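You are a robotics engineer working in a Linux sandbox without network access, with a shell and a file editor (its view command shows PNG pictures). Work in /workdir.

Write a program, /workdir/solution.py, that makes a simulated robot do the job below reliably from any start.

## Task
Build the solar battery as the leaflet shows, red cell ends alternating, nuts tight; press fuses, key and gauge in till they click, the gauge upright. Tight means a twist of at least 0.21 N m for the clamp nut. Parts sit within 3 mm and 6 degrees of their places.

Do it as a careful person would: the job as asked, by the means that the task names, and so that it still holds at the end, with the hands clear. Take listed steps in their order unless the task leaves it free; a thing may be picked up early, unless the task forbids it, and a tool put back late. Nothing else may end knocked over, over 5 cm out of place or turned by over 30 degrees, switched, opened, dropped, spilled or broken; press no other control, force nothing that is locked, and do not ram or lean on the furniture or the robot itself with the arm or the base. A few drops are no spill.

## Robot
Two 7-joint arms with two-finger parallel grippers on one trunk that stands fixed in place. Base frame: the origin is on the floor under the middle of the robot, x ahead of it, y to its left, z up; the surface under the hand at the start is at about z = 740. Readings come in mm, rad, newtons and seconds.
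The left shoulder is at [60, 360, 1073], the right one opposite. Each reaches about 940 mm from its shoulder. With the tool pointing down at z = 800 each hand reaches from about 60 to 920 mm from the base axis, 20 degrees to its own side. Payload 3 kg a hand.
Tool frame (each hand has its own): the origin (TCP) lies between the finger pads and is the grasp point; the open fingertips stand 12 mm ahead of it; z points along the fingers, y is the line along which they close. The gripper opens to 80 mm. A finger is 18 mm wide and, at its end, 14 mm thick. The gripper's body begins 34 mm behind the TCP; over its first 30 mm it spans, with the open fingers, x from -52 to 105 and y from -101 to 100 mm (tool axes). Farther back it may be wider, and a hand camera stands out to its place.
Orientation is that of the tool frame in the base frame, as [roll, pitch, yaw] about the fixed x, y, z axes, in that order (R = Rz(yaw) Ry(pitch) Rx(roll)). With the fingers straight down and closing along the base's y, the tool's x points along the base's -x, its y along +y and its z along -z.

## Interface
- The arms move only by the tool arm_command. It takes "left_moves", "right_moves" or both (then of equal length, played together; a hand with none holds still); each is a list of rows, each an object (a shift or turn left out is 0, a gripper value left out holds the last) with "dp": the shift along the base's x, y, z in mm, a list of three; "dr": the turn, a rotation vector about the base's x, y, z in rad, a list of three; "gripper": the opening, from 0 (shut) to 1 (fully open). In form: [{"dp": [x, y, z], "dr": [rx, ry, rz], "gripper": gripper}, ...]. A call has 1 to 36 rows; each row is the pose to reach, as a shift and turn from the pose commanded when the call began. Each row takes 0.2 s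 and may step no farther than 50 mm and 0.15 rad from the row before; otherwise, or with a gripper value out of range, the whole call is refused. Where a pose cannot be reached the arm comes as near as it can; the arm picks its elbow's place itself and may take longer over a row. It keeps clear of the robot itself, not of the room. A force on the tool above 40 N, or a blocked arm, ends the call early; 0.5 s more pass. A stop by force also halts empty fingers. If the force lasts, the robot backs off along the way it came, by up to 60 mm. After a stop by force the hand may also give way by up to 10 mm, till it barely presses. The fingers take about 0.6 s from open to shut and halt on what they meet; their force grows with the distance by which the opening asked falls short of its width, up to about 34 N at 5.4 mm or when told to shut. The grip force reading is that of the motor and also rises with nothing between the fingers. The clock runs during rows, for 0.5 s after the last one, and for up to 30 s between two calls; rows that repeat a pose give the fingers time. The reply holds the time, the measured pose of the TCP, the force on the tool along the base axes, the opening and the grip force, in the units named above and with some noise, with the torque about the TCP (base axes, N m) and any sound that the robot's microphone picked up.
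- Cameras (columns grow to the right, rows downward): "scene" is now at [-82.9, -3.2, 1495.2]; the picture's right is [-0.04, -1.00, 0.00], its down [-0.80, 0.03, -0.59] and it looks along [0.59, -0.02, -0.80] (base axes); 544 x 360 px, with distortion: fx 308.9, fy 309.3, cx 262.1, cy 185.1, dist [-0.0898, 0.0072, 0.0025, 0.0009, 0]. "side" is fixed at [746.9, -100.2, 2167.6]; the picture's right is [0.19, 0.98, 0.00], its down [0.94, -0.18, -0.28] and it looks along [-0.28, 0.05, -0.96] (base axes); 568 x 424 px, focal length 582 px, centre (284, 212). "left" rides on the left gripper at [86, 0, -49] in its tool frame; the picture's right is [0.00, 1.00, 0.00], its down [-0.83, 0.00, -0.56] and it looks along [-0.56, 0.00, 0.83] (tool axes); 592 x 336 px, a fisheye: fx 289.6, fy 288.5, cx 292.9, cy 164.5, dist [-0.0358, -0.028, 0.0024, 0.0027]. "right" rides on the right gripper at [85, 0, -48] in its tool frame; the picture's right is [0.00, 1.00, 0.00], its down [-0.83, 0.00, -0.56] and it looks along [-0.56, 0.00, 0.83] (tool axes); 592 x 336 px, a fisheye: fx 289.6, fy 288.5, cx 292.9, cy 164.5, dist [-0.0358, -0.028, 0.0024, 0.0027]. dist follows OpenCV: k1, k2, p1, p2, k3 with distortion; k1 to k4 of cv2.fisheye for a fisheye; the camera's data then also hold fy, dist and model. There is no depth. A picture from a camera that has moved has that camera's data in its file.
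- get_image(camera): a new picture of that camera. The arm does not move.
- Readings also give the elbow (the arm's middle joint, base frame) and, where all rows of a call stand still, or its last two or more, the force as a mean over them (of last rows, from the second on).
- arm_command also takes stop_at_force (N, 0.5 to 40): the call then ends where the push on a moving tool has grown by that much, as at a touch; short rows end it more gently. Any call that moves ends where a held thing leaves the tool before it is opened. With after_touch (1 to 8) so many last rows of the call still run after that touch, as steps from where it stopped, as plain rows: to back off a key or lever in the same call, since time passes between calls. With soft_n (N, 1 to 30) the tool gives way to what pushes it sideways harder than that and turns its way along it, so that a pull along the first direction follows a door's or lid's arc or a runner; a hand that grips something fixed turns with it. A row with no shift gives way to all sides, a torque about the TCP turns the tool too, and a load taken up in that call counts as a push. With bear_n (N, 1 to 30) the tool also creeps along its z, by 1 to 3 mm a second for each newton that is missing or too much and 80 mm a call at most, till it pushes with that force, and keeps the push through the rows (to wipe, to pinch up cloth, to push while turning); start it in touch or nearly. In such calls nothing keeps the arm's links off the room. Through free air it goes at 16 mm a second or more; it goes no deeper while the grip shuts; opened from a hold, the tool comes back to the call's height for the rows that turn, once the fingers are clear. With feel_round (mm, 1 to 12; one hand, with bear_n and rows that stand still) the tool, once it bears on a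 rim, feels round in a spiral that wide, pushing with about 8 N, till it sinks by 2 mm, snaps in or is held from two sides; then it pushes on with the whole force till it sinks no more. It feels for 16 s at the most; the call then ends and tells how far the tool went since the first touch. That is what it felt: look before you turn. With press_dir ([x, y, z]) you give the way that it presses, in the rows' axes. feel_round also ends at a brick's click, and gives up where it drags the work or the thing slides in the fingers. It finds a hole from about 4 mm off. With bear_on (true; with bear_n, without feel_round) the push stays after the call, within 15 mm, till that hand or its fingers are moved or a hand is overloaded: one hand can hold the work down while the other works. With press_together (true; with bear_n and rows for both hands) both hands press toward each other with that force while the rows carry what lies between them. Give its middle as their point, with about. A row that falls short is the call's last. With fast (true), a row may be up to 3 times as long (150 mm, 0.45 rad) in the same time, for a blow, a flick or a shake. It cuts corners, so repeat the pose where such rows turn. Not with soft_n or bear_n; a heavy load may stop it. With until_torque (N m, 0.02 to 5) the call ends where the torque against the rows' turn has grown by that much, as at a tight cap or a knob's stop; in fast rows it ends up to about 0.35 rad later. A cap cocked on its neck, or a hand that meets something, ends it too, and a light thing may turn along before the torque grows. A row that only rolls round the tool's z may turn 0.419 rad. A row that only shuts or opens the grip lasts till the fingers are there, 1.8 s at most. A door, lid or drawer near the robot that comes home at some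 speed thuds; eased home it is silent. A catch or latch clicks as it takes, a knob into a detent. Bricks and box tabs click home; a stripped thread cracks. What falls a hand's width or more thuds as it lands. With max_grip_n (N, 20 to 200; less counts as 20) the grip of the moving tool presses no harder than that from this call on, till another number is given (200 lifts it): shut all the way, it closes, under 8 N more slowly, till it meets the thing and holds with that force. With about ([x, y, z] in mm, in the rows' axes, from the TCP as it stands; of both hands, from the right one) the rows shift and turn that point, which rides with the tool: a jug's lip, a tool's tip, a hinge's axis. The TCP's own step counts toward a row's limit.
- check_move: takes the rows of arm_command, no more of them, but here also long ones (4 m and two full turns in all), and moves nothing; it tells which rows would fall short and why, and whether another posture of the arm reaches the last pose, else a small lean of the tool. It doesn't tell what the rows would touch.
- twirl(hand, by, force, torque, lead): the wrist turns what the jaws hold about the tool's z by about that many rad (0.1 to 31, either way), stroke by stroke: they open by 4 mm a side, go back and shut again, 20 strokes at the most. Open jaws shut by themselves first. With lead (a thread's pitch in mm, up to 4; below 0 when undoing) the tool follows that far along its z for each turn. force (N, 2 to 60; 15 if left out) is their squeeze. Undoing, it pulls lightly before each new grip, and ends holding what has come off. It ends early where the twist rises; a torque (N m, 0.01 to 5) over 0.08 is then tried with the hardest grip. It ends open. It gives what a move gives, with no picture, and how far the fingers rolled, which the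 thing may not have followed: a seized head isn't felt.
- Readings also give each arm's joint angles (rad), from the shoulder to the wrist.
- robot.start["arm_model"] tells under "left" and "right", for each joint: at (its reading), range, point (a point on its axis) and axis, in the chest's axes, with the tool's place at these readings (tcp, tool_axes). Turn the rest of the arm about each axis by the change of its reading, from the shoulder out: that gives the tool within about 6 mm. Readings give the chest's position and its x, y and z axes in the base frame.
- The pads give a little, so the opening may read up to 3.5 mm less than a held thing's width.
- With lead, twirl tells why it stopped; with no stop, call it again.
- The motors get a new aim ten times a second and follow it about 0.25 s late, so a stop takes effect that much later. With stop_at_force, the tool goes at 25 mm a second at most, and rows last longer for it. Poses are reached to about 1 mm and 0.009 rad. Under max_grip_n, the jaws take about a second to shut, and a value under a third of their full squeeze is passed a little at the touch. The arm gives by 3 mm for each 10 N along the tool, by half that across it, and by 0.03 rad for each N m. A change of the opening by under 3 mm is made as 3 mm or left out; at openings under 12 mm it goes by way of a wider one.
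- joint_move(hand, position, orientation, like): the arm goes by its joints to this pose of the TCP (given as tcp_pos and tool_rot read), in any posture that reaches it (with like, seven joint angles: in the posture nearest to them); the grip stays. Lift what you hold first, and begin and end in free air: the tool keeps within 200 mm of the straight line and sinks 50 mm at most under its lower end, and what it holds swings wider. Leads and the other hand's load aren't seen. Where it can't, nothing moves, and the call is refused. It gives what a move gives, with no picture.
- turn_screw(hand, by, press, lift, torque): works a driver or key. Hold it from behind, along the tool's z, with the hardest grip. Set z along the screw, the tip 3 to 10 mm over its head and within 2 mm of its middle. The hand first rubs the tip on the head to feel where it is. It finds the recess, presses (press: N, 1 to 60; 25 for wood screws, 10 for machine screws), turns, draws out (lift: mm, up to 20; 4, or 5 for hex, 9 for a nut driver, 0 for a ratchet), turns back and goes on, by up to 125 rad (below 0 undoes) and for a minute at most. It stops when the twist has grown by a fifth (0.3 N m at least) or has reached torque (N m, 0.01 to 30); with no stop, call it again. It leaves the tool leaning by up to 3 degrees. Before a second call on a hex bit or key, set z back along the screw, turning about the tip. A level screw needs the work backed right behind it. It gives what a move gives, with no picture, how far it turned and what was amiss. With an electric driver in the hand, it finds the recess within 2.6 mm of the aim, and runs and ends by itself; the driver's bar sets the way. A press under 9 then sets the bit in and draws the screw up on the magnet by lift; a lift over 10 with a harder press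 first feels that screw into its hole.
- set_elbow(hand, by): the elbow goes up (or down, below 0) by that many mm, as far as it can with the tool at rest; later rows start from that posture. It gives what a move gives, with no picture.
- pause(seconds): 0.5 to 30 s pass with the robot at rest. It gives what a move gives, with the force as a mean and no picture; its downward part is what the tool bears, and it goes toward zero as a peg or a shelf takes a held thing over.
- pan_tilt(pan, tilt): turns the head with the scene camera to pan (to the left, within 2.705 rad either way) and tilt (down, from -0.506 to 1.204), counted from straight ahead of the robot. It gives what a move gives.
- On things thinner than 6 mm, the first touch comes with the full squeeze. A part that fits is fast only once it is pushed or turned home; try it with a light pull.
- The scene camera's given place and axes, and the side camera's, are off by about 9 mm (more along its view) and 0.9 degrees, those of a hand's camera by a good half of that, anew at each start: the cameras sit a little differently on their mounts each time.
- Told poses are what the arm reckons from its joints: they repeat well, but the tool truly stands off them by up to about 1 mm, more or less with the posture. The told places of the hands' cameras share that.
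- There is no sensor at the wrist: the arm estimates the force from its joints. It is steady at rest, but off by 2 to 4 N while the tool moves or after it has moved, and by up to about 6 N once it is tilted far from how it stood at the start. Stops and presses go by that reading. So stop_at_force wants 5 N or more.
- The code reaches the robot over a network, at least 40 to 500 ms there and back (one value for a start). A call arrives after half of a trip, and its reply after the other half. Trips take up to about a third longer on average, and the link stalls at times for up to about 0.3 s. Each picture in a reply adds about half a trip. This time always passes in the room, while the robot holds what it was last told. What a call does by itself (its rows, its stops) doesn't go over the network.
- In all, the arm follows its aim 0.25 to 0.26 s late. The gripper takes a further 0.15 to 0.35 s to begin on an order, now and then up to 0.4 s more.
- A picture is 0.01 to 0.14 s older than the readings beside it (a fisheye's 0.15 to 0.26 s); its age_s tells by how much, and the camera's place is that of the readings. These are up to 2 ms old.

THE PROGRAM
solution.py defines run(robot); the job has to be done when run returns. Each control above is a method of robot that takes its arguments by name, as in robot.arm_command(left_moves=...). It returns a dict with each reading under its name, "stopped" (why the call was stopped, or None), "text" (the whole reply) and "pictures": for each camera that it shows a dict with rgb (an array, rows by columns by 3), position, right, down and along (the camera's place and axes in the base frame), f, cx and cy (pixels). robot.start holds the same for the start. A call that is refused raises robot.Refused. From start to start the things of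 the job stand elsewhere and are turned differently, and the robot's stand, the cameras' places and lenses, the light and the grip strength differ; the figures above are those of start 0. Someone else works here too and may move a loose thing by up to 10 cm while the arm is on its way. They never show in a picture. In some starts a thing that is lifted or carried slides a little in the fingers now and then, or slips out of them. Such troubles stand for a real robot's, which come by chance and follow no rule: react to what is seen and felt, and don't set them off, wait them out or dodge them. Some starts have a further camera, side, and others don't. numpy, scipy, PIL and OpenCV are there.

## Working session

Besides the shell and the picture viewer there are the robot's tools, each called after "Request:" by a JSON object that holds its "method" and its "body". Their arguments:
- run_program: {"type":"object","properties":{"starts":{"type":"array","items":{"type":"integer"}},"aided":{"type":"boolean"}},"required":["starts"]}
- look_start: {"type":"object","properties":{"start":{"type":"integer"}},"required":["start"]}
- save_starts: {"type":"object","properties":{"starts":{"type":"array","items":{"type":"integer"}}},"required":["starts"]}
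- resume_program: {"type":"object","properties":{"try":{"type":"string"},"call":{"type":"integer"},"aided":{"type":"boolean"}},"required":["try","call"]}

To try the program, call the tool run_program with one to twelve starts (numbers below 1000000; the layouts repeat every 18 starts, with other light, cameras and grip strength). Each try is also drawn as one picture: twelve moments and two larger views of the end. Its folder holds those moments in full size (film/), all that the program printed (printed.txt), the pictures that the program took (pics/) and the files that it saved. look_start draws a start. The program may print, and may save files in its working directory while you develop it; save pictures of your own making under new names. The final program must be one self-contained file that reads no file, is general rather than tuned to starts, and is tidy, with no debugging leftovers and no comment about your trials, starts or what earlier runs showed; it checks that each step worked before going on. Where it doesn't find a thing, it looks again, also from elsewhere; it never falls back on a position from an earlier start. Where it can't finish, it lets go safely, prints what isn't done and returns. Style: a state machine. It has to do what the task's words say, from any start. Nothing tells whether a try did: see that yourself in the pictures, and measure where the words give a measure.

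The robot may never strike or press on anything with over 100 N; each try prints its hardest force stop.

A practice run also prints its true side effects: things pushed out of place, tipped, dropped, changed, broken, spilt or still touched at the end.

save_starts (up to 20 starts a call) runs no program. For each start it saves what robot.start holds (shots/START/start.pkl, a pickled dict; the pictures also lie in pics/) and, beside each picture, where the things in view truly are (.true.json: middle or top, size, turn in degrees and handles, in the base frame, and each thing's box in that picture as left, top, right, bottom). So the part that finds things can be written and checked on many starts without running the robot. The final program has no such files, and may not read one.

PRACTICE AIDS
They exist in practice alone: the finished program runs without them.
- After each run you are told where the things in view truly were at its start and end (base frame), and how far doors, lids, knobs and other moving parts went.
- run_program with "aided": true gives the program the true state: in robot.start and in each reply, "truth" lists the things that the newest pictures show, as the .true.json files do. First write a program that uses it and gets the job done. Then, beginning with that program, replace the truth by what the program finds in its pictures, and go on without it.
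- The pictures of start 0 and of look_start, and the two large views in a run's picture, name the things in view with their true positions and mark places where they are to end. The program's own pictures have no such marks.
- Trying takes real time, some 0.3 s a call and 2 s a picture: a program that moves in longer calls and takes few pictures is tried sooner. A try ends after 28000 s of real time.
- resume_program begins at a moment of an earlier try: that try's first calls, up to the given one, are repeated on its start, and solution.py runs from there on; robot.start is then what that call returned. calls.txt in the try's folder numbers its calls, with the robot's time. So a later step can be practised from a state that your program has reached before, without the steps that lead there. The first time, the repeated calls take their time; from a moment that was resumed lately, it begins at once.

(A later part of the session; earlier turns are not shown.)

```bash
cd /workdir && sed -n 700,1250p solution.py | cut -c1-140
```

```text
    turn, shift = np.unravel_index(scores.argmax(), scores.shape)
    return shifted(poses[turn], shifts[shift])


def find_edges(view, shape, T, others, reach):
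    """Looks up to reach pixels to both sides of each edge point that the view should show."""
    points, pixels, slopes, along = edge_points(view, shape, T, others)
    if len(points) < 3:
        return Edges(np.zeros((0, 3)), np.zeros((0, 3)), np.zeros(0), np.zeros(0))
    across = along[:, ::-1] * [1, -1]
    steps = np.arange(-round(2 * reach) - 3, round(2 * reach) + 4) / 2
    grid = (pixels[:, None, None] + steps[:, None, None] * across[:, None, None]
            + np.array([-1.0, 0.0, 1.0])[:, None] * along[:, None, None])
    profile = ndimage.gaussian_filter1d(view.sample(grid).mean(2), 0.8, axis=1, mode="nearest")
    change = length(profile[:, 2:] - profile[:, :-2])
    before, here, after, steps = change[:, :-2], change[:, 1:-1], change[:, 2:], steps[2:-2]
    contrast = here / (25 + 0.25 * profile[:, 2:-2].mean(-1))
    merit = np.sqrt(contrast) * np.exp(-0.5 * (steps / (0.8 * reach)) ** 2) * ((here >= before) & (here > after))
    pick = np.arange(len(points)), merit.argmax(1)
    bend = np.minimum(before[pick] - 2 * here[pick] + after[pick], -1e-6)
    offset = steps[pick[1]] + 0.5 * np.clip(0.5 * (before[pick] - after[pick]) / bend, -0.5, 0.5)
    trust = ramp(contrast[pick], 0.06, 0.35) * (merit[pick] > 0)
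    return Edges(points, np.einsum("ni,nij->nj", across, slopes), offset, trust)


def weights(edges, reach):
    """Edges that lie far off count less, and so do those down at the table, where shadows pass for edges."""
    clear = 0.05 + ramp(edges.points[:, 2] - TABLE_Z, 1.5, 4)
    return edges.trust * clear / (1 + (edges.offset / (0.3 * reach)) ** 2) ** 2


@dataclass
class Leeway:
    """How far a pose may be from what was expected: shifts along and turns about some axes."""
    shift: tuple
    turn: tuple
    axes: np.ndarray = field(default_factory=lambda: np.eye(3))

    def stiffness(self):
        frame = np.kron(np.eye(2), self.axes)
        return frame @ np.diag(1 / np.square([*self.shift, *self.turn])) @ frame.T


STANDING = Leeway((30, 30, 0.15), (0.001, 0.001, 0.5))
LOOSE = Leeway((10, 10, 4), (0.2, 0.2, 0.3))
MOUNT_SPREAD = np.array([8, 8, 15, 0.02, 0.02, 0.02])
UNCALIBRATED = Leeway((30, 30, 10), (0.01, 0.01, 0.5))


def pose_rows(edges, middle):
    return np.hstack([edges.slope, np.cross(edges.points - middle, edges.slope)])


def pose_error(shape, T, expected):
    return np.r_[apply(T, shape.middle) - apply(expected, shape.middle), rotvec(T @ inv(expected))]


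def nudged(shape, T, step):
    return shifted(turned(T, step[3:], apply(T, shape.middle)), step[:3])


def fit(shape, expected, views, leeway, others=(), reaches=(5, 4, 3, 2, 2, 1.5, 1.5)):
    """The pose near the expected one at which the shape's edges lie best on those in the views."""
    T, stiffness = expected, leeway.stiffness()
    for reach in reaches:
        normal, pull = stiffness.copy(), -stiffness @ pose_error(shape, T, expected)
        for view in views:
            edges = find_edges(view, shape, T, others, reach)
            rows = pose_rows(edges, apply(T, shape.middle))
            weighted = rows.T * weights(edges, reach)
            normal += weighted @ rows
            pull += weighted @ edges.offset
        T = nudged(shape, T, np.linalg.solve(normal, pull))
    return T


def edge_match(shape, T, views, others=()):
    """The share of the shape's edge points in sight that lie on an edge of the picture, and their number."""
    found = [find_edges(view, shape, T, others, 2) for view in views]
    hits = np.concatenate([[], *(e.trust * np.exp(-0.5 * (e.offset / 0.7) ** 2) for e in found)])
    return hits.sum() / max(len(hits), 1), len(hits)


def calibrate(lens, views, things, reaches):
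    """Fits a camera's mount together with the standing things that its views show."""
    starts, n = [thing.T for thing in things], len(things)
    mount_stiffness = np.diag(1 / MOUNT_SPREAD ** 2)
    for reach in reaches:
        normal, pull = np.zeros((6 * n + 6, 6 * n + 6)), np.zeros(6 * n + 6)
        normal[:6, :6], pull[:6] = mount_stiffness, -mount_stiffness @ lens.mount
        for k, (thing, start) in enumerate(zip(things, starts)):
            own = np.arange(6 * k + 6, 6 * k + 12)
            stiffness = Leeway((30, 30, 0.5), (0.001, 0.001, 0.5)).stiffness()
            normal[np.ix_(own, own)] += stiffness
            pull[own] -= stiffness @ pose_error(thing.shape, thing.T, start)
            for view in views:
                edges = find_edges(view, thing.shape, thing.T, [t for t in things if t is not thing], reach)
                of_mount = -pose_rows(edges, view.eye) @ np.kron(np.eye(2), view.told[:3, :3])
                rows, used = np.hstack([of_mount, pose_rows(edges, thing.middle)]), np.r_[0:6, own]
                weighted = rows.T * weights(edges, reach)
                normal[np.ix_(used, used)] += weighted @ rows
                pull[used] += weighted @ edges.offset
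        step = np.linalg.solve(normal, pull)
        lens.mount = lens.mount + step[:6]
        for k, thing in enumerate(things):
            thing.T = nudged(thing.shape, thing.T, step[6 * k + 6:6 * k + 12])


# ---------------------------------------------------------------- poses from colour

def colour_match(shape, T, views, others=(), shifts=np.zeros((1, 3)), most=260):
    """For each shift of the pose: the pixels that have the shape's colours, and the pixels that it covers."""
    good, covered = np.zeros(len(shifts)), 0.0
    for view in views:
        eye = apply(inv(T), view.eye)
        facing = np.sum(unit(eye - shape.skin) * shape.normal, 1)
        k = thinned(np.flatnonzero(facing > 0.1), most)
        stride = np.sum(facing > 0.1) / max(len(k), 1)
        k = k[~shape.hides(shape.skin[k] + 0.3 * shape.normal[k], eye)]
        points = apply(T, shape.skin[k] + 0.3 * shape.normal[k])
        seen = view.sees(points, others)
        if seen.any():
            k, points = k[seen], points[seen]
            pixels, slopes = view.slopes(points)
            area = stride * shape.area[k] * facing[k] * (view.focal[0] / length(points - view.eye)) ** 2
            good += view.likeness(pixels + moved(slopes, shifts), shape.paint[k]) @ area
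            covered += area.sum()
    return good, covered


def resting(shape, axes, at, level):
    """The pose in which the shape, turned so, lies on a level with its middle over a point."""
    T = pose(axes=axes)
    return shifted(T, [*(at[:2] - apply(T, shape.middle)[:2]), level - apply(T, shape.hull)[:, 2].min()])


def placements(shape, rest, at, level, views, others, radius, turns):
    """The shape in one of its rests at each turn about the vertical, shifted to where its colours fit best.

    It is not shifted into another thing of its colour.
    """
    stride = max(radius / 5, 1.5)
    shifts = lattice(*[np.arange(-radius, radius + 0.1, stride)] * 2, [0])
    middles, found = apply(resting(shape, rest, at, level), shape.middle) + shifts, []
    taken = sum(thing.shape.distance(apply(inv(thing.T), middles)) < 0.4 * np.min(shape.high - shape.low)
                for thing in others if thing.shape.colour == shape.colour)
    for turn in turns:
        T = resting(shape, rot(Z * turn) @ rest, at, level)
        good, covered = colour_match(shape, T, views, others, shifts)
        good = np.where(taken, 0, good)
        found.append((2 * good.max() - covered, shifted(T, shifts[good.argmax()])))
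    return found


def find_case(view):
    """The case's rough pose, from its grey deck and dark pockets amid the table; None if the view doesn't show it."""
    grid = lattice(np.arange(200, 950, 5.0), np.arange(-500, 550, 5.0), [TABLE_Z + 36])
    pixels = view.project(grid)
    maps = {c: (view.likeness(pixels, COLOURS.index(c)) * view.inside(pixels)).reshape(150, -1)
            for c in ("table", "grey", "black")}
    maps["pocket"], maps["around"] = maps["black"] * (1 - maps["grey"] / 2), 1 - np.maximum(maps["grey"], maps["black"])
    around = lattice(*[np.arange(-200, 201, 5.0)] * 2, [0])
    guesses = []
    for turn in np.arange(-0.8, 0.81, 0.08):
        x, y, _ = (around @ rot(Z * turn)).T
        body = (np.abs(x + 38) < 75) & (np.abs(y) < 125)
        pockets = (np.abs(x) < 27) & (np.abs(y) < 80)
        zones = {"grey": body & ~pockets, "pocket": pockets, "around": ~body & (np.abs(x + 45) < 110) & (np.abs(y) < 150)}
        score = np.prod([cv2.filter2D(maps[c], -1, zone.reshape(81, 81) / zone.sum()) for c, zone in zones.items()], 0)
        guesses.append((score.max(), pose([*grid[score.argmax(), :2], TABLE_Z], rot(Z * turn))))
    T = max(guesses, key=lambda guess: guess[0])[1]
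    shifts = lattice(*[np.arange(-24, 25, 3.0)] * 2, np.arange(-18, 19, 6.0))
    T = snapped(CASE, T, [view], (), shifts, np.arange(-0.2, 0.21, 0.025))
    T = fit(CASE, T, [view], UNCALIBRATED, reaches=(3, 3, 2, 2, 2))
    match, count = edge_match(CASE, T, [view])
    return T if match > 0.45 and count > 300 else None


def calibrate_on_case(lens, views):
    """Finds how a hand camera sits on its mount, from views of the case from several sides. Returns its pose."""
    lens.mount = np.zeros(6)
    corners = lattice((-113, 37), (-125, 125), (DECK,))
    sightings = [(view, T) for view in views if (T := find_case(view)) is not None]
    if len(sightings) < 3:
        raise Trouble("the hand's camera doesn't show the case")
    pixels = [view.project(apply(T, corners)) for view, T in sightings]

    def standing(p):
        return pose([p[6], p[7], TABLE_Z], rot(Z * p[8]))

    def misfit(p):
        lens.mount = p[:6]
        off = [view.project(apply(standing(p), corners)) - seen for (view, _), seen in zip(sightings, pixels)]
        return np.r_[np.clip(off, -200, 200).ravel(), p[:6] / MOUNT_SPREAD]

    first = sightings[0][1]
    best = least_squares(misfit, np.r_[np.zeros(6), first[:2, 3], heading(first)], loss="soft_l1", x_scale="jac").x
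    lens.mount, case = best[:6], Thing(CASE, standing(best))
    calibrate(lens, views, [case], (3, 3, 2, 2, 1.5, 1.5, 1.5))
    if edge_match(CASE, case.T, views)[0] < 0.55:
        raise Trouble("the views of the case don't agree")
    return case.T

# ---------------------------------------------------------------- an arm

ROW_SHIFT, ROW_TURN, MOST_ROWS = 45.0, 0.135, 36
WRIST_RADIUS, GIVE = 62.0, 0.33


def yaw_and_tilt(T):
    """A tool's orientation as a turn about the vertical from DOWN, followed by a tilt."""
    tilt = swing(-Z, T[:3, 2])
    return heading(rot(-tilt) @ T[:3, :3] @ DOWN), tilt


def between(A, B, winding=0, shift=ROW_SHIFT, turn=ROW_TURN):
    """Evenly spaced tool poses after A up to B; winding adds full turns about the vertical."""
    (yaw_a, tilt_a), (yaw_b, tilt_b) = yaw_and_tilt(A), yaw_and_tilt(B)
    yaw, way = wrap(yaw_b - yaw_a) + 2 * PI * winding, B[:3, 3] - A[:3, 3]
    lean = max(length(tilt_a), length(tilt_b))
    swept = math.hypot(yaw, length(tilt_b - tilt_a)) * (1 + 0.25 * lean)
    n = max(1, math.ceil(length(way) / shift), math.ceil(swept / turn))
    return [pose(A[:3, 3] + way * t, rot(tilt_a + (tilt_b - tilt_a) * t) @ rot(Z * (yaw_a + yaw * t)) @ DOWN)
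            for t in np.arange(1, n + 1) / n]


class Arm:
    def __init__(self, robot, name):
        self.robot, self.name, self.side = robot, name, 1 if name == "left" else -1
        model = robot.start["arm_model"][name]
        chest = pose(robot.start["chest position"], np.array(robot.start["chest axes"]).T)
        self.zero, self.limits = np.array(model["at"]), np.array(model["range"])
        self.pivots, self.axes = apply(chest, model["point"]), unit(model["axis"]) @ chest[:3, :3].T
        self.home = chest @ pose(model["tcp"], np.array(model["tool_axes"]).T)
        self.lens = Lens()
        self.held = self.grip = self.in_hand = None
        self.clicks = 0
        self.read(robot.start)
        ready = pose([460, 360 * self.side, 1075], DOWN)
        course = self.course(self.joints, self.T, ready)
        self.ready = (course[1], ready) if course else (self.joints, self.T)

    def read(self, reply):
        own = {key[len(self.name) + 1:]: value for key, value in reply.items() if key.startswith(self.name + "_")}
        self.T = pose(own["tcp_pos"], Rotation.from_euler("xyz", own["tool_rot"]).as_matrix())
        self.joints, self.opening = np.array(own["joint angles"]), own["grip_width"]
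        self.force, self.torque = np.array(own["contact_force"]), np.array(own["torque"])
        self.text = reply["text"]
        self.clicks += any(line.startswith("heard") and ("snap" in line or "click" in line) for line in self.text.split("\n"))
        if self.held:
            self.held.T = self.T @ self.in_hand

    def chain(self, joints):
        """The tool's pose at these joint angles, a point on each joint's axis, and the axes."""
        R, at, pivots, axes = np.eye(3), np.zeros(3), [], []
        for pivot, axis, turn in zip(self.pivots, self.axes, joints - self.zero):
            pivots.append(R @ pivot + at)
            axes.append(R @ axis)
            R = R @ rot(axis * turn)
            at = pivots[-1] - R @ pivot
        return pose(at, R) @ self.home, np.array(pivots), np.array(axes)

    def wrist(self, joints):
        """The middles of balls that hold the wrist and the near half of the forearm."""
        T, pivots, axes = self.chain(joints)
        crank = np.linspace(pivots[5], apply(T, -Z * 215), 3)
        forearm = np.linspace(pivots[5], (pivots[5] + pivots[3]) / 2, 5)
        return np.vstack([crank, forearm + 45 * axes[5], forearm - 45 * axes[5]])

    def follow(self, joints, poses):
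        """The joint angles after moving through the poses, or None if one is out of comfortable reach."""
        spare = np.array([0.15, 0.15, 0.15, 0.08, 0.15, 0.1, 0.25])
        low, high = np.minimum(self.limits[:, 0] + spare, joints), np.maximum(self.limits[:, 1] - spare, joints)
        low[3] = min(0.6, joints[3])
        for goal in poses:
            for _ in range(8):
                T, pivots, axes = self.chain(joints)
                error = np.r_[(goal[:3, 3] - T[:3, 3]) / 300, cv2.Rodrigues(goal[:3, :3] @ T[:3, :3].T)[0][:, 0]]
                if length(error) < 0.01:
                    break
                jacobian = np.hstack([np.cross(axes, T[:3, 3] - pivots) / 300, axes]).T
                step = jacobian.T @ np.linalg.solve(jacobian @ jacobian.T + 0.002 * np.eye(6), error)
                joints = np.clip(joints + step, low, high)
            else:
                return None
        return joints

    def course(self, joints, A, B):
        """The winding by which the tool gets from A to B, and the joint angles there; None if there is no way."""
        turn = wrap(yaw_and_tilt(B)[0] - yaw_and_tilt(A)[0])
        for winding in (0, -int(np.sign(turn))):
            wrist = joints[6] + self.side * (turn + 2 * PI * winding)
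            if self.limits[6, 0] - 1.5 < wrist < self.limits[6, 1] + 1.5:
                there = self.follow(joints, between(A, B, winding, 150, 0.5))
                if there is not None:
                    return winding, there
        return None

    def play(self, poses, opening=None, **options):
        """Moves through the poses. Returns why the robot stopped early, or None."""
        while poses:
            turns = np.cumsum([length(rotvec(b @ inv(a))) for a, b in zip([self.T] + poses, poses)])
            n = min(MOST_ROWS, int(np.searchsorted(turns, 3.0)))
            rows = [{"dp": (T[:3, 3] - self.T[:3, 3]).tolist(), "dr": rotvec(T @ inv(self.T)).tolist()} for T in poses[:n]]
            if opening is not None:
                rows[0]["gripper"] = float(np.clip(opening / FULL_OPENING, 0, 1))
            reply = self.robot.arm_command(**{self.name + "_moves": rows}, **options)
            self.read(reply)
            if reply["stopped"] or "out of reach" in self.text:
                return reply["stopped"] or "out of reach"
            poses = poses[n:] and between(self.T, poses[n]) + poses[n + 1:]
        return None

    def travel(self, poses, opening=None):
        """Moves through free air and comes to rest."""
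        stopped = self.play(poses + poses[-1:], opening)
        if stopped or length(self.T[:3, 3] - poses[-1][:3, 3]) > 12:
            raise Trouble(f"the {self.name} arm was stopped: {stopped or 'it fell short'}")

    def line(self, goal, opening=None, shift=ROW_SHIFT):
        self.travel(between(self.T, goal, shift=shift), opening)

    def usual_posture(self):
        """The joint angles that the planner expects at the tool's pose, if the arm has drifted away from them."""
        course = self.course(*self.ready, self.T)
        return course[1] if course and np.abs(course[1] - self.joints).max() > 0.35 else None

    def take_posture(self, joints, T):
        """Goes by the joints to a pose, in the posture nearest to these angles, if the robot allows it."""
        orientation = Rotation.from_matrix(T[:3, :3]).as_euler("xyz")
        with suppress(self.robot.Refused):
            self.read(self.robot.joint_move(hand=self.name, position=T[:3, 3].tolist(),
                                            orientation=orientation.tolist(), like=joints.tolist()))

    def unwound(self, spare):
        """The tool's pose, rolled as far as it takes to have the last joint that far from its ends."""
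        roll = np.clip(self.joints[6], self.limits[6, 0] + spare, self.limits[6, 1] - spare) - self.joints[6]
        return turned(self.T, self.chain(self.joints)[2][6] * roll, self.T[:3, 3])

    def fingers(self, opening):
        """Opens or shuts the fingers and waits for them."""
        self.play([self.T] * 3, opening)

    def let_go(self, opening):
        self.held = self.grip = None
        self.fingers(opening)

    def touch(self, goal, force, step):
        """Goes slowly to a goal, or till it touches something. Tells whether it did."""
        return bool(self.play(between(self.T, goal, shift=step) + [goal], stop_at_force=force))

    def press(self, force, rows=6, **options):
        """Pushes straight down with a force, and eases off again."""
        self.play([self.T] * rows, bear_n=force, press_dir=[0, 0, -1], **options)
        self.play([shifted(self.T, Z * GIVE * max(0.0, self.force[2] - 2))] * 2)

    def twirl(self, by, torque):
        """Screws down what stands between the fingers. Tells whether the torque was reached."""
        reply = self.robot.twirl(hand=self.name, by=by, force=20, torque=torque, lead=PITCH)
        self.read(reply)
        return "torque asked" in (reply["stopped"] or "")

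    def wring(self, by):
        """Grips as hard as it can and screws down by a further angle."""
        self.fingers(0)
        self.play([turned(self.T, -Z * turn, self.T[:3, 3]) for turn in [*fenced(0, by, 0.04), by]])

    def has_lost(self):
        """Whether the fingers have closed over the place of what they held."""
        return self.opening < (4 if self.grip.rough else self.grip.width - 5)


# ---------------------------------------------------------------- room to move

FAR = 20.0


def gap_to(thing, points, margins=0.0):
    """How far the points stay from a thing beyond their margins, up to FAR."""
    local, shape = apply(inv(thing.T), points), thing.shape
    margins = np.broadcast_to(margins, len(points))
    near = np.all(np.abs(local - shape.middle) < shape.high - shape.middle + FAR + margins[:, None], 1)
    return (shape.distance(local[near]) - margins[near]).min(initial=FAR) if near.any() else FAR


def things_gap(a, b):
    if length(a.middle - b.middle) > a.shape.radius + b.shape.radius + FAR:
        return FAR
    return min(gap_to(q, apply(p.T, p.shape.hull)) for p, q in ((a, b), (b, a)))


def clearance(T, opening, things):
    """The spare room of a hand amid the things and over the table; below 0 the pose is too tight."""
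    points = hand_points(T, opening)
    low, high = points.min(0) - FAR, points.max(0) + FAR
    least = min(FAR, (points[:, 2] - TABLE_Z - HAND_MARGINS).min() + 6) if low[2] + FAR > TABLE_Z + 0.5 else -FAR
    for thing in things:
        middle, radius = thing.middle, thing.shape.radius
        if least > -8 and np.all((middle + radius > low) & (middle - radius < high)):
            under = points[:, 2] < middle[2] + radius + FAR
            least = min(least, gap_to(thing, points[under], HAND_MARGINS[under]))
    return least


def hands_clearance(A, opening_a, B, opening_b):
    """The spare room between two hands."""
    points, least = hand_points(A, opening_a), FAR
    for hull in HAND:
        local = apply(inv(hull.placed(B, opening_b)), points)
        near = length(local - hull.middle) < hull.radius + FAR
        least = (hull.distance(local[near]) - np.maximum(HAND_MARGINS[near], hull.margin)).min(initial=least)
    return least


def wrist_clearance(arm, joints, things):
    """The spare room of an arm's wrist and forearm."""
    points = arm.wrist(joints)
    return min([points[:, 2].min() - TABLE_Z - WRIST_RADIUS] + [gap_to(thing, points, WRIST_RADIUS) for thing in things])


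def top_of(thing):
    return apply(thing.T, thing.shape.hull)[:, 2].max()


def foot_of(thing):
    return apply(thing.T, thing.shape.hull)[:, 2].min()


def level_at(points, things):
    """The height of whatever is under each of the points."""
    level = np.full(np.shape(points)[:-1], TABLE_Z)
    for thing in things:
        start, way = apply(inv(thing.T), np.multiply(points, [1, 1, 0]) + 2000 * Z), -thing.T[2, :3]
        for solid in thing.shape.solids:
            enter, leave = solid.span(start, way)
            level = np.maximum(level, np.where(leave > enter, 2000 - enter, TABLE_Z))
    return level


# ---------------------------------------------------------------- finding things

CHART_STEP = 5.0
CHART_X, CHART_Y = np.arange(150, 1000, CHART_STEP), np.arange(-750, 850, CHART_STEP)
LOOKALIKES = {"red": {"red", "orange"}, "orange": {"red", "orange", "wood", "brass"}, "blue": {"blue"},
              "yellow": {"yellow", "lime", "brass"}, "lime": {"yellow", "lime"}, "black": {"black", "grey", "metal", None}}


class Chart:
    """What a set of views shows on the table beside the known things."""

    def __init__(self, views, things, on_table=None):
        self.views, self.things = views, list(things)
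        self.open = [~view.covered(things) for view in views]
        self.on_table = self.table_top() if on_table is None else on_table

    def greenness(self):
        """For each point of the chart, how much it looks like the table, and how well it is seen."""
        found = self.votes(lattice(CHART_X, CHART_Y, [TABLE_Z]), [COLOURS.index("table")], self.open)
        return [chart.reshape(len(CHART_X), -1) for chart in found]

    def table_top(self):
        """Which points of the chart are on the table and not behind the leaflet."""
        points = lattice(CHART_X, CHART_Y, [TABLE_Z])
        green = points[ndimage.binary_opening(self.greenness()[0] > 0.6, iterations=2).ravel(), :2]
        outline = ConvexHull(green, qhull_options="QJ").equations if len(green) > 3 else np.array([[0, 0, 1.0]])
        on_table = (points[:, :2] @ outline[:, :2].T + outline[:, 2]).max(1) < -3
        for leaflet in (thing for thing in self.things if thing.shape is LEAFLET):
            local = apply(inv(leaflet.T), points)
            on_table &= (local[:, 2] > 0) | (np.abs(local[:, 1]) > LEAFLET.high[1] + 8)
        return on_table

    def clutter(self):
        """Which points of the chart are taken up by things that are too broad for parts."""
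        green, weight = self.greenness()
        core = ndimage.distance_transform_edt((green < 0.35) & (weight > 0.5) & self.on_table.reshape(green.shape))
        return ndimage.binary_dilation(core * CHART_STEP > 40, iterations=12).ravel()

    def votes(self, points, paints, masks):
        """How far the views agree that the points have one of these colours, and the weight of the views at each point."""
        total, weight = np.zeros(len(points)), np.full(len(points), 0.2)
        for view, unexplained in zip(self.views, masks):
            distance = length(points - view.eye)
            near = np.flatnonzero(distance < 520)
            pixels = view.project(points[near])
            index = view.index(pixels)
            share = view.inside(pixels) * unexplained[index] * np.minimum(300 / distance[near], 1.5) ** 2
            total[near] += share * np.max([view.colours[paint][index] for paint in paints], 0) / 255
            weight[near] += share
        return total / weight, weight

    def spots(self, shape, rest, count, masks, levels=TABLE_Z):
        """The places at which the views show most of the shape's colours, if it lies on these levels."""
        lying = apply(resting(shape, rest, np.zeros(3), TABLE_Z), shape.hull)
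        extent = np.ptp(lying, axis=0)
        points = lattice(CHART_X, CHART_Y, [max(0.6 * extent[2], extent[2] - 40)]) + np.outer(levels, Z)
        painted = np.bincount(shape.paint, shape.area, len(COLOURS)) * [colour != "metal" for colour in COLOURS]
        chart = self.votes(points, np.flatnonzero(painted > 0.05 * shape.area.sum()), masks)[0].reshape(len(CHART_X), -1)
        inner, outer = (ndimage.gaussian_filter(chart, size / CHART_STEP).ravel()
                        for size in (0.25 * extent[:2].min(), 0.8 * extent[:2].max()))
        chart = (inner - outer) * self.on_table
        found, least = [], max(0.15, 0.35 * chart.max())
        while len(found) < count and chart.max() > least:
            found.append(points[chart.argmax()])
            chart[length(points - found[-1]) < 6 + 0.6 * extent[:2].max()] = 0
        return found

    def near(self, point):
        return best_views(self.views, point, self.things, 4) or self.views[-4:]

    def standing(self, shape, count):
        """Candidates for things of a shape that stand on the table as they usually do."""
        return [examine(shape, shape.rests[0], at, TABLE_Z, near, self.things)
                for at in self.spots(shape, shape.rests[0], count + (2 if shape.radius > 50 else 4), self.open)
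                if (near := best_views(self.views, at, self.things, 4))]

    def tumbled(self, shape, count):
        """Candidates for things of a shape that lie any way: also on other things, or propped up by them."""
        masks = [~view.covered(self.things, LOOKALIKES.get(shape.colour)) for view in self.views]
        bases = [thing for thing in self.things if thing.shape is not LEAFLET and thing.shape.radius > 1.5 * shape.radius]
        tops, found = level_at(lattice(CHART_X, CHART_Y, [0]), bases), []
        for k, rest in enumerate(shape.rests):
            for at in self.spots(shape, rest, count + 2, masks, tops):
                top = float(level_at(at, self.things))
                levels = {TABLE_Z, top} | ({TABLE_Z + RACK_FLOOR} if shape is INSULATOR and k == 0 and top > TABLE_Z else set())
                for level in levels:
                    found.append(examine(shape, rest, at, level, self.near([*at[:2], top + 10]), self.things))
                    found[-1].quality -= 0.04 * (k > 0)
        found.sort(key=lambda thing: -thing.quality)
        if found and found[min(count, len(found)) - 1].quality < 0.75:
            found += [propped(thing, self.near(thing.middle + 10 * Z), self.things) for thing in found[:count + 5]]
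        return found

    def is_doubtful(self, thing, quality):
        """Whether a known thing is loose and the views bear it out less well than that."""
        others = [other for other in self.things if other is not thing]
        views = best_views(self.views, thing.middle, others, 4)
        return not thing.fixed and judged(thing.shape, thing.T, views, others).quality < quality - 0.1

    def take(self, pool, wanted, least=0.5):
        """Adds the best of the candidates to the known things, as far as they are wanted and there is room for them.

        A known thing has to make room if it seems to have been pushed away.
        """
        wanted = list(wanted)
        for thing in sorted(pool, key=lambda thing: -thing.quality):
            if thing.quality > least and thing.shape in wanted:
                rivals = [other for other in self.things if overlap(thing, other)]
                if all(rival not in pool and self.is_doubtful(rival, thing.quality) for rival in rivals):
                    wanted.remove(thing.shape)
                    self.things = [other for other in self.things if other not in rivals] + [thing]
        self.open = [~view.covered(self.things) for view in self.views]
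```

```bash
cd /workdir && sed -n 1250,1760p solution.py
```

```text
        self.open = [~view.covered(self.things) for view in self.views]

    def find(self, wanted):
        self.take([thing for shape, count in Counter(wanted).items() for thing in self.standing(shape, count)], wanted)

    def find_again(self, wanted, guesses):
        """Finds things that may lie any way. guesses are things as they may well be."""
        pool = [settled(guess, self.near(guess.middle + guess.shape.radius * Z), self.things)
                for guess in guesses if guess.shape in wanted]
        self.take(pool + [thing for shape, count in Counter(wanted).items() for thing in self.tumbled(shape, count)], wanted)


def best_views(views, point, things, count):
    """The nearest views that show a point, from different sides."""
    point = np.asarray(point)
    showing = [view for view in views if view.sees(point[None], things)[0] and view.inside(view.project(point), 12)]
    chosen = []
    while showing and len(chosen) < count:
        chosen.append(min(showing, key=lambda view: length(view.eye - point) * (1 + sum(
            0.5 * ramp(angle(view.eye - point, other.eye - point), 0.5, 0) for other in chosen))))
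        showing.remove(chosen[-1])
    return chosen


def judged(shape, T, views, things):
    """The thing at this pose, with how well the views bear it out, from 0 to 1."""
    good, covered = colour_match(shape, T, views, things)
    match, count = edge_match(shape, T, views, things)
    return Thing(shape, T, quality=math.sqrt(good[0] / (covered + 20) * match * count / (count + 6)))


def turns_of(shape, rest, step):
    """The turns about the vertical that give the shape, in this rest, a different look."""
    upright = abs(rest[2, 2]) > 0.99
    if upright and not shape.folds:
        return [0.0]
    return np.arange(0, 2 * PI / (shape.folds if upright else 1) - 1e-6, step)


def examine(shape, rest, at, level, views, things):
    """The shape at the pose near a place that suits the views best, when it lies in this rest."""
    step, radius = float(np.clip(9 / shape.radius, 0.08, PI / 10)), float(np.clip(0.7 * shape.radius, 12, 70))
    rough = sorted(placements(shape, rest, at, level, views, things, radius, turns_of(shape, rest, step)),
                   key=lambda placement: -placement[0])
    rival = next((T for _, T in rough if length(rotvec(T @ inv(rough[0][1]))) > 1), None)
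    found = []
    for T in [rough[0][1]] + [rival] * (rival is not None):
        reach = np.arange(-3, 3.1) * max(1.0, radius / 15)
        turns = np.arange(-3, 4) * step / 2 if len(rough) > 1 else [0.0]
        T = snapped(shape, T, views, things, lattice(reach, reach, [0]), turns)
        found.append(judged(shape, fit(shape, T, views, STANDING, things, (3, 2, 2, 1.5)), views, things))
    return max(found, key=lambda thing: thing.quality)


def settled(guess, views, things):
    """The thing at the pose near a guess, or a little over it, that suits the views best."""
    shifts = lattice(*[np.arange(-4, 4.1, 2)] * 2, np.arange(-2, 13, 2))
    T = snapped(guess.shape, guess.T, views, things, shifts, [0.0])
    thing = judged(guess.shape, fit(guess.shape, T, views, Leeway((3, 3, 3), (0.05, 0.05, 0.1)), things), views, things)
    return replace(thing, fitted=guess.fitted, quality=thing.quality + 0.03)


def propped(rough, views, things):
    """The thing at the pose, tilted any way from a rough one, that suits the views best."""
    shape, T = rough.shape, rough.T
    for turn, axis in itertools.product((0.4, 0.3, 0.2, 0.15, 0.1), (X, Y, Z)):
        shifts = lattice(*[np.arange(-2, 3) * turn * shape.radius / 4] * 3)
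        poses = [turned(T, axis * turn * k, apply(T, shape.middle)) for k in (0, -1, 1)]
        scores = np.array([2 * good - covered for good, covered in (colour_match(shape, P, views, things, shifts) for P in poses)])
        best, shift = np.unravel_index((scores - 0.01 * abs(scores.max()) * length(shifts)).argmax(), scores.shape)
        T = shifted(poses[best], shifts[shift])
    T = fit(shape, fit(shape, T, views, LOOSE, things), views, LOOSE, things)
    if shape is INSULATOR and T[2, 2] < 0:
        T = turned(T, T[:3, 0] * PI, apply(T, shape.middle))
    if not shape.folds and abs(T[2, 2]) < 0.9:
        T = T @ pose(axes=rot(Z * math.atan2(-T[2, 1], -T[2, 0])))
    thing = judged(shape, T, views, things)
    return replace(thing, quality=thing.quality - 0.07 - 0.05 * max(0, TABLE_Z - 1.5 - foot_of(thing)))


def is_gone(thing, view, others):
    """Whether the view shows the bare table where the thing should be."""
    points, paints = apply(thing.T, thinned(thing.shape.skin, 200)), thinned(thing.shape.paint, 200)
    seen, pixels = view.sees(points, others), view.project(points)
    bare = view.likeness(pixels, COLOURS.index("table")) - view.likeness(pixels, paints)
    return seen.mean() > 0.5 and bare[seen].mean() > 0.7


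def in_fingers(part, tool, view):
    """A held part's pose: between the pads as before, unless the view shows that it has slid down or rolled."""
    shape, closing = part.shape, tool[:3, 1]
    firm = fit(shape, part.T, [view], Leeway((0.3, 1, 0.05), (0.002, 0.002, 0.002), tool[:3, :3]), (), (5, 3, 2, 1.5, 1.5))
    fall = unit(closing * closing[2] - Z)
    shifts = np.outer(np.arange(2, 12.1), fall)
    poses = [turned(firm, closing * turn, tool[:3, 3]) for turn in (0, -0.03, 0.03, -0.06, 0.06)]
    scores = np.array([ridge_match(shape, T, [view], (), shifts) for T in poses])
    turn, shift = np.unravel_index(scores.argmax(), scores.shape)
    leeway = Leeway((0.3, 1, 2), (0.002, 0.02, 0.002), np.array([np.cross(closing, fall), closing, fall]).T)
    slid = fit(shape, shifted(poses[turn], shifts[shift]), [view], leeway, (), (3, 2, 1.5, 1.5))
    drop = pose_error(shape, slid, firm)[:3] @ fall
    gain = judged(shape, slid, [view], ()).quality - judged(shape, firm, [view], ()).quality
    T = slid if drop > 2 and gain > 0.15 else firm
    rolled = dial_upward(T, [view], ()) if shape is GAUGE and part.upright else T
    return rolled if 0.04 < length(rotvec(rolled @ inv(T))) < 0.45 else T


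def overlap(a, b):
    """Whether two things can't both be where they seem to be."""
    if a.fitted and (b.fitted or b.shape is CASE) or (a.shape, b.shape) == (INSULATOR, RACK) and a.upright:
        return False
    thinnest = np.min([thing.shape.high - thing.shape.low for thing in (a, b)])
    return things_gap(a, b) < (-6 if b.shape is CASE else -3) or length(a.middle - b.middle) < thinnest / 2 + 6


def find_leaflet(views, case):
    """The leaflet, which leans back behind the case."""
    T = resting(LEAFLET, LEAFLET.rests[0], apply(case.T, [245, 0, 0]), TABLE_Z)
    views = sorted(views, key=lambda view: -view.sees(apply(T, LEAFLET.skin[::9])).sum())[:8]
    for step in (20, 8):
        shifts = lattice([0], np.arange(-6, 7) * step, [0])
        T = shifted(T, shifts[colour_match(LEAFLET, T, views, [case], shifts)[0].argmax()])
        T = snapped(LEAFLET, T, views, [case], lattice(*[np.arange(-7, 8) * 3] * 2, [0]), np.arange(-4, 5) * step / 500)
    return judged(LEAFLET, fit(LEAFLET, T, views, STANDING, [case]), views, [case])


def dial_ink(x, y):
    """How much red, green and blue the print takes from the gauge's dial: ticks, needle and lettering."""
    radius, bearing = np.hypot(x + 2.4, y), np.arctan2(y, x + 2.4)
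    ticks = sum(ramp(radius * np.abs(bearing - tick), 1.8, 0) for tick in np.linspace(-PI / 3, PI / 3, 9))
    ticks, red = ticks * band(radius, 9.6, 11.2, 12.8, 14.4), bearing > 0.65
    black = (ramp(radius * np.abs(wrap(bearing - PI / 3)), 1.8, 0) * ramp(radius, 11, 9.4)
             + 0.5 * band(x, -10.3, -8.8, -7, -5.5) * ramp(np.abs(y), 7.6, 6.1))
    return black[..., None] + ticks[..., None] * np.where(red[..., None], [-0.5, 1.5, 1.5], [1.3, 0.2, 1.1])


def dial_upward(T, views, things):
    """The gauge's pose turned so that x points up its dial: to the middle of the scale, away from the lettering."""
    turns = np.radians(np.arange(360))
    bearing, radius = np.meshgrid(turns, np.arange(2, 14, 0.5), indexing="ij")
    face = np.stack([radius * np.cos(bearing), radius * np.sin(bearing), np.full(radius.shape, GAUGE.high[2])], -1)
    ink, score = np.fft.rfft(dial_ink(face[..., 0], face[..., 1]), axis=0).conj(), np.zeros(len(turns))
    for view in views:
        seen = view.sees(apply(T, face.reshape(-1, 3)), things).reshape(radius.shape)
        if seen.mean() > 0.6:
            matches, eye = [], apply(inv(T), view.eye) - GAUGE.high * Z
            for shift in lattice(*[np.arange(-1.2, 1.3, 0.4)] * 2, [0]):
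                colours = view.sample(view.project(apply(T, face + shift)))
                dark = 1 - colours / np.percentile(colours[seen], 80, axis=0)
                dark = (dark - dark[seen].mean(0)) * (seen * radius)[..., None]
                matches.append(np.fft.irfft(np.sum(ink * np.fft.rfft(dark, axis=0), (1, 2))))
            score += np.max(matches, 0) * eye[2] ** 2 / length(eye) ** 3
    return T @ pose(axes=rot(Z * turns[score.argmax()]))


def head_found(T, views, things):
    """The cell's pose turned end for end, or about its length, if its red and black caps are seen that way."""
    poses = [turned(T, T[:3, :3] @ turn, apply(T, Z * 51)) for turn in (0 * X, PI * X, PI * Y, PI * Z)]
    shifts = np.outer(np.arange(-2, 3), T[:3, 2])
    matches = [colour_match(CELL_HEAD, P, views, things, shifts, 600) for P in poses]
    return poses[np.argmax([2 * good.max() - covered + 15 * (P is poses[0]) for P, (good, covered) in zip(poses, matches)])]


def oriented(thing, views, things):
    """The thing's pose, with the turns settled that its outline leaves open."""
    if thing.shape is GAUGE and thing.upright:
        return dial_upward(thing.T, views, things)
    return head_found(thing.T, views, things) if thing.shape is CELL else thing.T


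# ---------------------------------------------------------------- moving and looking

CRUISE_Z = TABLE_Z + 180
ELBOW_ROOM, FARTHEST_ASIDE = 370.0, 760.0


def camera_pose(target, distance, yaw, lean):
    """The tool pose whose camera looks at the target, leaning that far from straight down."""
    axes = rot(Z * yaw) @ rot(Y * (CAMERA_PITCH - lean)) @ DOWN
    return pose(target - axes @ (distance * CAMERA_AXIS + CAMERA_PLACE), axes)


class Mover:
    """Both arms amid the known things."""

    def __init__(self, robot):
        self.robot = robot
        self.arms = [Arm(robot, "right"), Arm(robot, "left")]
        self.case, self.things = None, []

    def other(self, arm):
        return self.arms[arm is self.arms[0]]

    def around(self, *excepted):
        """The things that stand somewhere, but for these."""
        held = [arm.held for arm in self.arms]
        return [thing for thing in self.things if thing not in excepted and thing not in held]

    def room_for(self, arm, T, opening, *excepted):
        """The spare room of the hand, with what it holds, at a pose."""
        things, other = self.around(*excepted), self.other(arm)
        least = clearance(T, opening, things)
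        if arm.held:
            carried = Thing(arm.held.shape, T @ arm.in_hand)
            least = min([least] + [things_gap(carried, thing) for thing in things])
        if length(T[:3, 3] - other.T[:3, 3]) < 550:
            least = min(least, hands_clearance(T, opening, other.T, other.opening))
        return least

    def admits(self, arm, T, opening):
        return stretch(arm, T) < 20 and self.room_for(arm, T, opening) >= 0

    def cruising(self, arm, T, extra):
        """The pose raised, if need be, till the hand and what it holds pass over all but the leaflet."""
        low = hand_points(T, arm.opening)[:, 2].min()
        if arm.held:
            low = min(low, foot_of(Thing(arm.held.shape, T @ arm.in_hand)))
        return shifted(T, Z * max(0.0, CRUISE_Z + extra - low))

    def ways(self, arm, goal):
        """Lists of stops on the way to the goal, the safest first."""
        for extra in (0, 50, 120):
            over_here, over_there = self.cruising(arm, arm.T, extra), self.cruising(arm, goal, extra)
            yield [over_here, over_there, goal]
            yield [over_here, shifted(over_here, -X * (70 + extra)), shifted(over_there, -X * (70 + extra)), over_there, goal]
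            level = pose([450, (arm.T[1, 3] + goal[1, 3]) / 2, max(1000, over_here[2, 3], over_there[2, 3])], DOWN)
            yield [over_here, level, over_there, goal]
        yield from ([over_there, goal], [over_here, goal], [level, over_there, goal], [over_here, level, goal], [level, goal])

    def route(self, arm, goal, opening):
        """The poses up, across and down to the goal; None if no way is clear and in reach."""
        needed = min(12, self.room_for(arm, arm.T, arm.opening), self.room_for(arm, goal, opening)) - 2
        for stops in self.ways(arm, goal) if self.admits(arm, goal, opening) else ():
            poses, joints, at = [], arm.joints, arm.T
            for stop in stops:
                course = arm.course(joints, at, stop)
                if course is None:
                    break
                if not np.allclose(stop, at):
                    poses += between(at, stop, course[0])
                    if stop is not goal and length(stop[:3, 3] - at[:3, 3]) > 60:
                        poses.append(stop)
                joints, at = course[1], stop
            else:
                if wrist_clearance(arm, joints, self.around()) >= 0 and all(
                        self.room_for(arm, T, opening if T[2, 3] > arm.T[2, 3] else arm.opening) >= needed for T in poses):
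                    return poses or [goal]
        return None

    def reach(self, arm, goals, opening=None):
        """Goes to the first of the goals to which there is a way, if need be from the ready posture. Tells whether it did."""
        width = arm.opening if opening is None else opening
        for afresh in (False, True):
            if afresh:
                goals = [goal for goal in goals if self.admits(arm, goal, width) and arm.course(*arm.ready, goal)]
                if goals:
                    self.get_ready(arm)
            if poses := next(filter(None, (self.route(arm, goal, width) for goal in goals)), None):
                arm.travel(poses, opening)
                return True
        return False

    def get_ready(self, arm):
        """Brings the arm to the pose and posture from which the planner reckons."""
        joints, T = arm.ready
        arm.travel(self.route(arm, T, arm.opening) or between(arm.T, self.cruising(arm, arm.T, 130)))
        if np.abs(joints - arm.joints).max() > 0.3:
            arm.take_posture(joints, T)

    def go(self, arm, goals, opening=None):
        """Like reach, once the other arm is out of the way."""
        other = self.other(arm)
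        farthest = max(other.side * T[1, 3] for T in (arm.T, goals[0]))
        if not other.held and other.side * other.T[1, 3] < min(farthest + ELBOW_ROOM, FARTHEST_ASIDE) - 5:
            self.park(other, max(farthest, other.side * self.case.T[1, 3] + 120))
        self.straighten(arm)
        return self.reach(arm, goals, opening)

    def straighten(self, arm):
        """The elbow creeps round as the arm works; this brings it back, with the empty hand well clear of all."""
        if not arm.held and arm.usual_posture() is not None:
            high = self.cruising(arm, arm.T, 50)
            if self.room_for(arm, high, arm.opening) >= FAR and arm.follow(arm.joints, [high]) is not None:
                arm.line(high)
                if (joints := arm.usual_posture()) is not None:
                    arm.take_posture(joints, arm.T)

    def park(self, arm, farthest):
        """Takes the arm aside, so that the other one can come that far over to its side."""
        aside = arm.side * np.clip(farthest + ELBOW_ROOM, 330, FARTHEST_ASIDE)
        places = itertools.product((420, 520), (1080, 1000), (0, -0.8 * arm.side))
        if not self.reach(arm, [pose([x, aside, z], rot(Z * yaw) @ DOWN) for x, z, yaw in places]):
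            raise Trouble(f"the {arm.name} arm finds no way aside")
        self.straighten(arm)

    def look(self, arm):
        """A view from the hand's camera. Its place is reckoned from the tool's, so that the two agree."""
        picture = self.robot.get_image(camera=arm.name)["pictures"][arm.name]
        return View(dict(picture, position=apply(arm.T, CAMERA_PLACE)), arm.lens, [(a.T, a.opening) for a in self.arms])

    def look_at(self, arm, target, distance, yaws, leans):
        """A view of the target from the first pose that can be had, or None."""
        goals = [camera_pose(target, distance, yaw, lean) for yaw in yaws for lean in leans]
        return self.look(arm) if self.go(arm, goals) else None


# ---------------------------------------------------------------- the leaflet's steps, and how to hold each part

@dataclass(eq=False)
class Step:
    """A part's place in the case's frame. entry is the height over that place at which it meets its rim or post."""
    shape: Shape
    place: np.ndarray
    entry: float
    ending: str = "rest"
    part: Thing = None
    troubles: int = 0
    bumps: int = 0
    plans: int = 0
    setbacks: Counter = field(default_factory=Counter)

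    def twins(self):
        """The turns about the upright that leave the step done."""
        count = 1 if self.shape is GAUGE else self.shape.folds or 12
        return [pose(axes=rot(Z * 2 * PI * k / count)) for k in range(count)]


def leaflet_steps():
    washer = FLOOR + WASHER_TOP
    return [
        *[Step(FUSES[colour], pose([SOCKET_X, y, DECK - 12]), 12, "click") for colour, y in FUSE_Y.items()],
        Step(KEY, pose([SOCKET_X, KEY_Y, DECK - 16]), 16, "click"),
        Step(GAUGE, pose([SOCKET_X, GAUGE_Y, DECK - 14]), 14, "click"),
        *[Step(INSULATOR, pose([0, y, FLOOR]), 40 - FLOOR) for y in SLOT_Y],
        *[Step(CELL, pose([0, y, FLOOR], rot(Z * PI * k)), 40 - FLOOR) for k, y in enumerate(POCKET_Y)],
        *[Step(LINK, pose([POST_X * (-1) ** k, y, washer]), 10) for k, y in enumerate(SLOT_Y)],
        Step(TERMINALS["red"], pose([-POST_X, POCKET_Y[0], washer]), 10),
        Step(TERMINALS["black"], pose([-POST_X, POCKET_Y[3], washer]), 10),
        Step(PRESSURE_PLATE, pose([0, 0, SHOULDER]), ROD_TOP - SHOULDER),
        *[Step(NUT, pose([0, y, SHOULDER + 12]), ROD_TOP - SHOULDER - 12, "screw") for y in ROD_Y]]


@dataclass
class Hold:
    arm: Arm
    grip: Grip
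    cost: float


@dataclass
class Plan:
    """The holds through which a part goes on its way to the target, and its pose as it passes from hand to hand."""
    part: Thing
    holds: list
    target: np.ndarray
    meeting: np.ndarray = None

    @property
    def cost(self):
        return sum(hold.cost for hold in self.holds) + HANDOVER_COST * (len(self.holds) - 1)


LEAST_PLAY, HANDOVER_COST, SETBACK_COST, HANDOVER_Z, HOVER = 2.5, 12.0, 8.0, 1075.0, 110.0


class Planner:
    """Chooses the arms and grips for taking a part to a target. things are all that stands about, but for the part.

    setbacks counts how often each grip has failed. caution is the extra room that the hand needs where it lifts the part.
    """

    def __init__(self, arms, things, setbacks, caution=0.0):
        self.arms, self.things, self.setbacks, self.caution, self.known = arms, things, setbacks, caution, {}

    def crowding(self, T, width, spare=0.0):
        """The cost of letting the hand down to a pose; infinite if it doesn't fit."""
        key = (*np.round(T[:3].ravel(), 2) + 0.0, width)
            room = FAR if T[2, 2] < -0.8 else -FAR
            for up in (0, 60):
                if room >= 0:
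                    room = min(room, clearance(shifted(T, Z * up), width + 2 * LEAST_PLAY, self.things))
            self.known[key] = room
        return max(0.0, 6 - self.known[key]) ** 2 / 5 if self.known[key] >= spare else math.inf

    def reaches(self, arm, T):
        """Whether the arm gets down to a pose from over it."""
        key = (*np.round(T[:3].ravel(), 2) + 0.0, arm)
            rise = max(HOVER, CRUISE_Z + 30 - T[2, 3])
            course = arm.course(*arm.ready, shifted(T, Z * rise)) if stretch(arm, T) < 12 else None
            joints = arm.follow(course[1], [shifted(T, Z * rise / 2), T]) if course else None
            self.known[key] = joints is not None and wrist_clearance(arm, joints, self.things) >= 0

    def holds(self, T, grips, spare=0.0):
        """The holds that have room at a part in this pose, the cheapest first."""
        options = [(self.crowding(T @ grip.T, grip.width, spare), grip) for grip in grips]
        return sorted((Hold(arm, grip, cost + grip.cost / 2 + SETBACK_COST * self.setbacks[grip] + stretch(arm, T @ grip.T))
                       for cost, grip in options if cost < math.inf for arm in self.arms), key=lambda hold: hold.cost)

    def lifts(self, part, most):
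        """The holds in reach that lift the part: first its own grips, then rough ones."""
        for rough in (False, True):
            holds = self.holds(part.T, pinches(part) if rough else part.shape.grips, self.caution)
            holds = (hold for hold in holds if not rough or clearance(part.T @ hold.grip.T, hold.grip.width + 8, [part]) >= 0)
            yield list(itertools.islice((hold for hold in holds if self.reaches(hold.arm, part.T @ hold.grip.T)), most))

    def ease(self, part):
        """2 if one of its own grips lifts the part, 1 if only a rough one does, else 0."""
        return next((2 - k for k, lifts in enumerate(self.lifts(part, 1)) if lifts), 0)

    def plan(self, part, targets):
        """The cheapest plan that is in reach, or None."""
        lifts, plans = self.holds(part.T, part.shape.grips, self.caution), []
        for target in targets:
            for first, last in itertools.product(lifts, self.holds(target, part.shape.grips)):
                if first.arm is last.arm and first.grip is last.grip:
                    plans.append(Plan(part, [replace(first, cost=first.cost + last.cost)], target))
                elif first.arm is not last.arm and abs(first.grip.approach @ last.grip.approach) < 0.1:
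                    plans.append(Plan(part, [first, last], target))
        return next(filter(self.works, sorted(plans, key=lambda plan: plan.cost)), None)

    def works(self, plan):
        """Tells whether the arms can follow the plan, and fills in where they meet."""
        first, last = plan.holds[0], plan.holds[-1]
        if not (self.reaches(first.arm, plan.part.T @ first.grip.T) and self.reaches(last.arm, plan.target @ last.grip.T)):
            return False
        plan.meeting = self.meeting(first, last) if first is not last and can_pass(first.grip, last.grip) else None
        return first is last or plan.meeting is not None

    def meeting(self, giver, taker):
        """A pose of the part in which the giver holds it from the side and the taker comes from above, or None."""
        hanging = pose(axes=taker.grip.hanging)
        side = hanging @ giver.grip.T
        for x, bearing in itertools.product((430, 500, 370), (1.2, 0.8, 1.57, 0.4)):
            turn = -giver.arm.side * bearing - math.atan2(side[1, 2], side[0, 2])
            T = pose([x, 0, HANDOVER_Z - side[2, 3]], rot(Z * turn)) @ hanging
            if giver.arm.course(*giver.arm.ready, T @ giver.grip.T) and self.reaches(taker.arm, T @ taker.grip.T):
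                return T
        return None

    def shift(self, part, lifts, target):
        """The cheapest plan by which one of these holds takes the part to the target, or None."""
        holds = [replace(hold, cost=hold.cost + stretch(hold.arm, target @ hold.grip.T) + crowding) for hold in lifts
                 if (crowding := self.crowding(shifted(target, 2 * Z) @ hold.grip.T, hold.grip.width)) < math.inf]
        return next(filter(self.works, (Plan(part, [hold], target) for hold in sorted(holds, key=lambda hold: hold.cost))), None)

    def aside(self, part, on_table, wanted=lambda T: True):
        """A plan that takes the part to an open place on the table that is wanted there, or None."""
        for lifts in filter(None, self.lifts(part, 16)):
            plans = filter(None, (self.shift(part, lifts, T) for T in open_places(part, self.things, on_table)))
            if plan := next((plan for plan in itertools.islice(plans, 32) if wanted(plan.target)), None):
                return plan
        return None

    def turning(self, part, on_table):
        """A plan that lays a part that is upside down on its side, or sets one on its side upright; None if there is none."""
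        rest = next(rest for rest in part.shape.rests if (abs(rest[2, 2]) < 0.5 if part.upside_down else rest[2, 2] > 0.9))
        return self.plan(part, open_places(Thing(part.shape, pose(part.T[:3, 3], rest)), self.things, on_table, 8))

    def unload(self, arm, on_table, skip):
        """A plan that sets what the arm holds down on an open place, not on the first so many if there are more."""
        hanging = Thing(arm.held.shape, pose(arm.held.T[:3, 3], arm.grip.hanging))
        places = (T for T in open_places(hanging, self.things, on_table)
                  if self.crowding(T @ inv(arm.in_hand), arm.grip.width) < math.inf and self.reaches(arm, T @ inv(arm.in_hand)))
        if not (places := list(itertools.islice(places, skip + 1))):
            raise Trouble(f"there is no room to put the {arm.held.shape.name} down")
        return Plan(arm.held, [Hold(arm, arm.grip, 0)], places[-1])


@cache
def can_pass(first, second):
    """Whether a second hand can come down on a part that a first one holds, and the first one draw back."""
    ways = itertools.chain(
        ((first.T, first.width, shifted(second.T, -second.approach * up), second.width + 8) for up in (0, 15, 35)),
        ((first.T @ pose(-Z * back), first.width + 8, second.T, second.width) for back in (0, 15, 35)))
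    return all(hands_clearance(*way) >= 0 for way in ways)


def pinches(part):
    """Rough grips across a part's outline, whichever way it lies, where it doesn't taper between the pads.

    They come from above, and on a part that lies aslant also from halfway to its slant.
    """
    axes = part.T[:3, :3].T * np.sign(part.T[2, :3])[:, None]
    slant, found = swing(Z, axes[axes[:, 2].argmax()]), []
    tilts = [0 * slant] + [slant / 2] * int(length(slant) > 0.15)
    for tilt, turn, offset in itertools.product(tilts, np.arange(12) * PI / 12, (0, -4, 4)):
        frame = pose(part.middle, rot(tilt) @ rot(Z * turn))
        to_part, points = inv(part.T) @ frame, apply(inv(frame) @ part.T, part.shape.hull)
        _, side, height = points[np.abs(points[:, 0] - offset) < 10].T
        for level in np.arange(max(height.min() + 1.5, height.max() - 34), height.max() - 4, 5):
            spanned, on_pads = side[height > level - 1], side[(height > level + 2.5) & (height < level + 18)]
            if len(on_pads) and (width := np.ptp(spanned)) < min(FULL_OPENING - 4, np.ptp(on_pads) + 2):
                tips = apply(to_part, [offset, spanned.min() + width / 2, level])
                cost = width / 2 + abs(offset) + 2 * (level - height.min())
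                found += [replace(grip, rough=True)
                          for grip in grips(tips, to_part[:3, 1], -to_part[:3, 2], width, (0.2, 0.4, 0.6), cost)]
    return found


def stretch(arm, T):
    """The cost of a tool pose for an arm: far out, close to a shoulder, over on the other side, or with the wrist wound."""
    out, across = T[:2, 3] - 200 * T[:2, 2] - arm.pivots[0, :2] * [[1, 1], [1, -1]]
    wound = abs(wrap(yaw_and_tilt(T)[0] - math.atan2(out[1], out[0]) + 0.75 * arm.side))
    beyond = [(340 - length(out)) / 35, (340 - length(across)) / 20, (-arm.side * T[1, 3] - 150) / 80, wound - 1.6]
    return ((length(out) - 520) / 170) ** 2 + np.sum(np.maximum(beyond, 0) ** 2)


def open_places(part, things, on_table, count=120):
    """Poses on the table for the part, lying as it does now: the roomiest and nearest first."""
```

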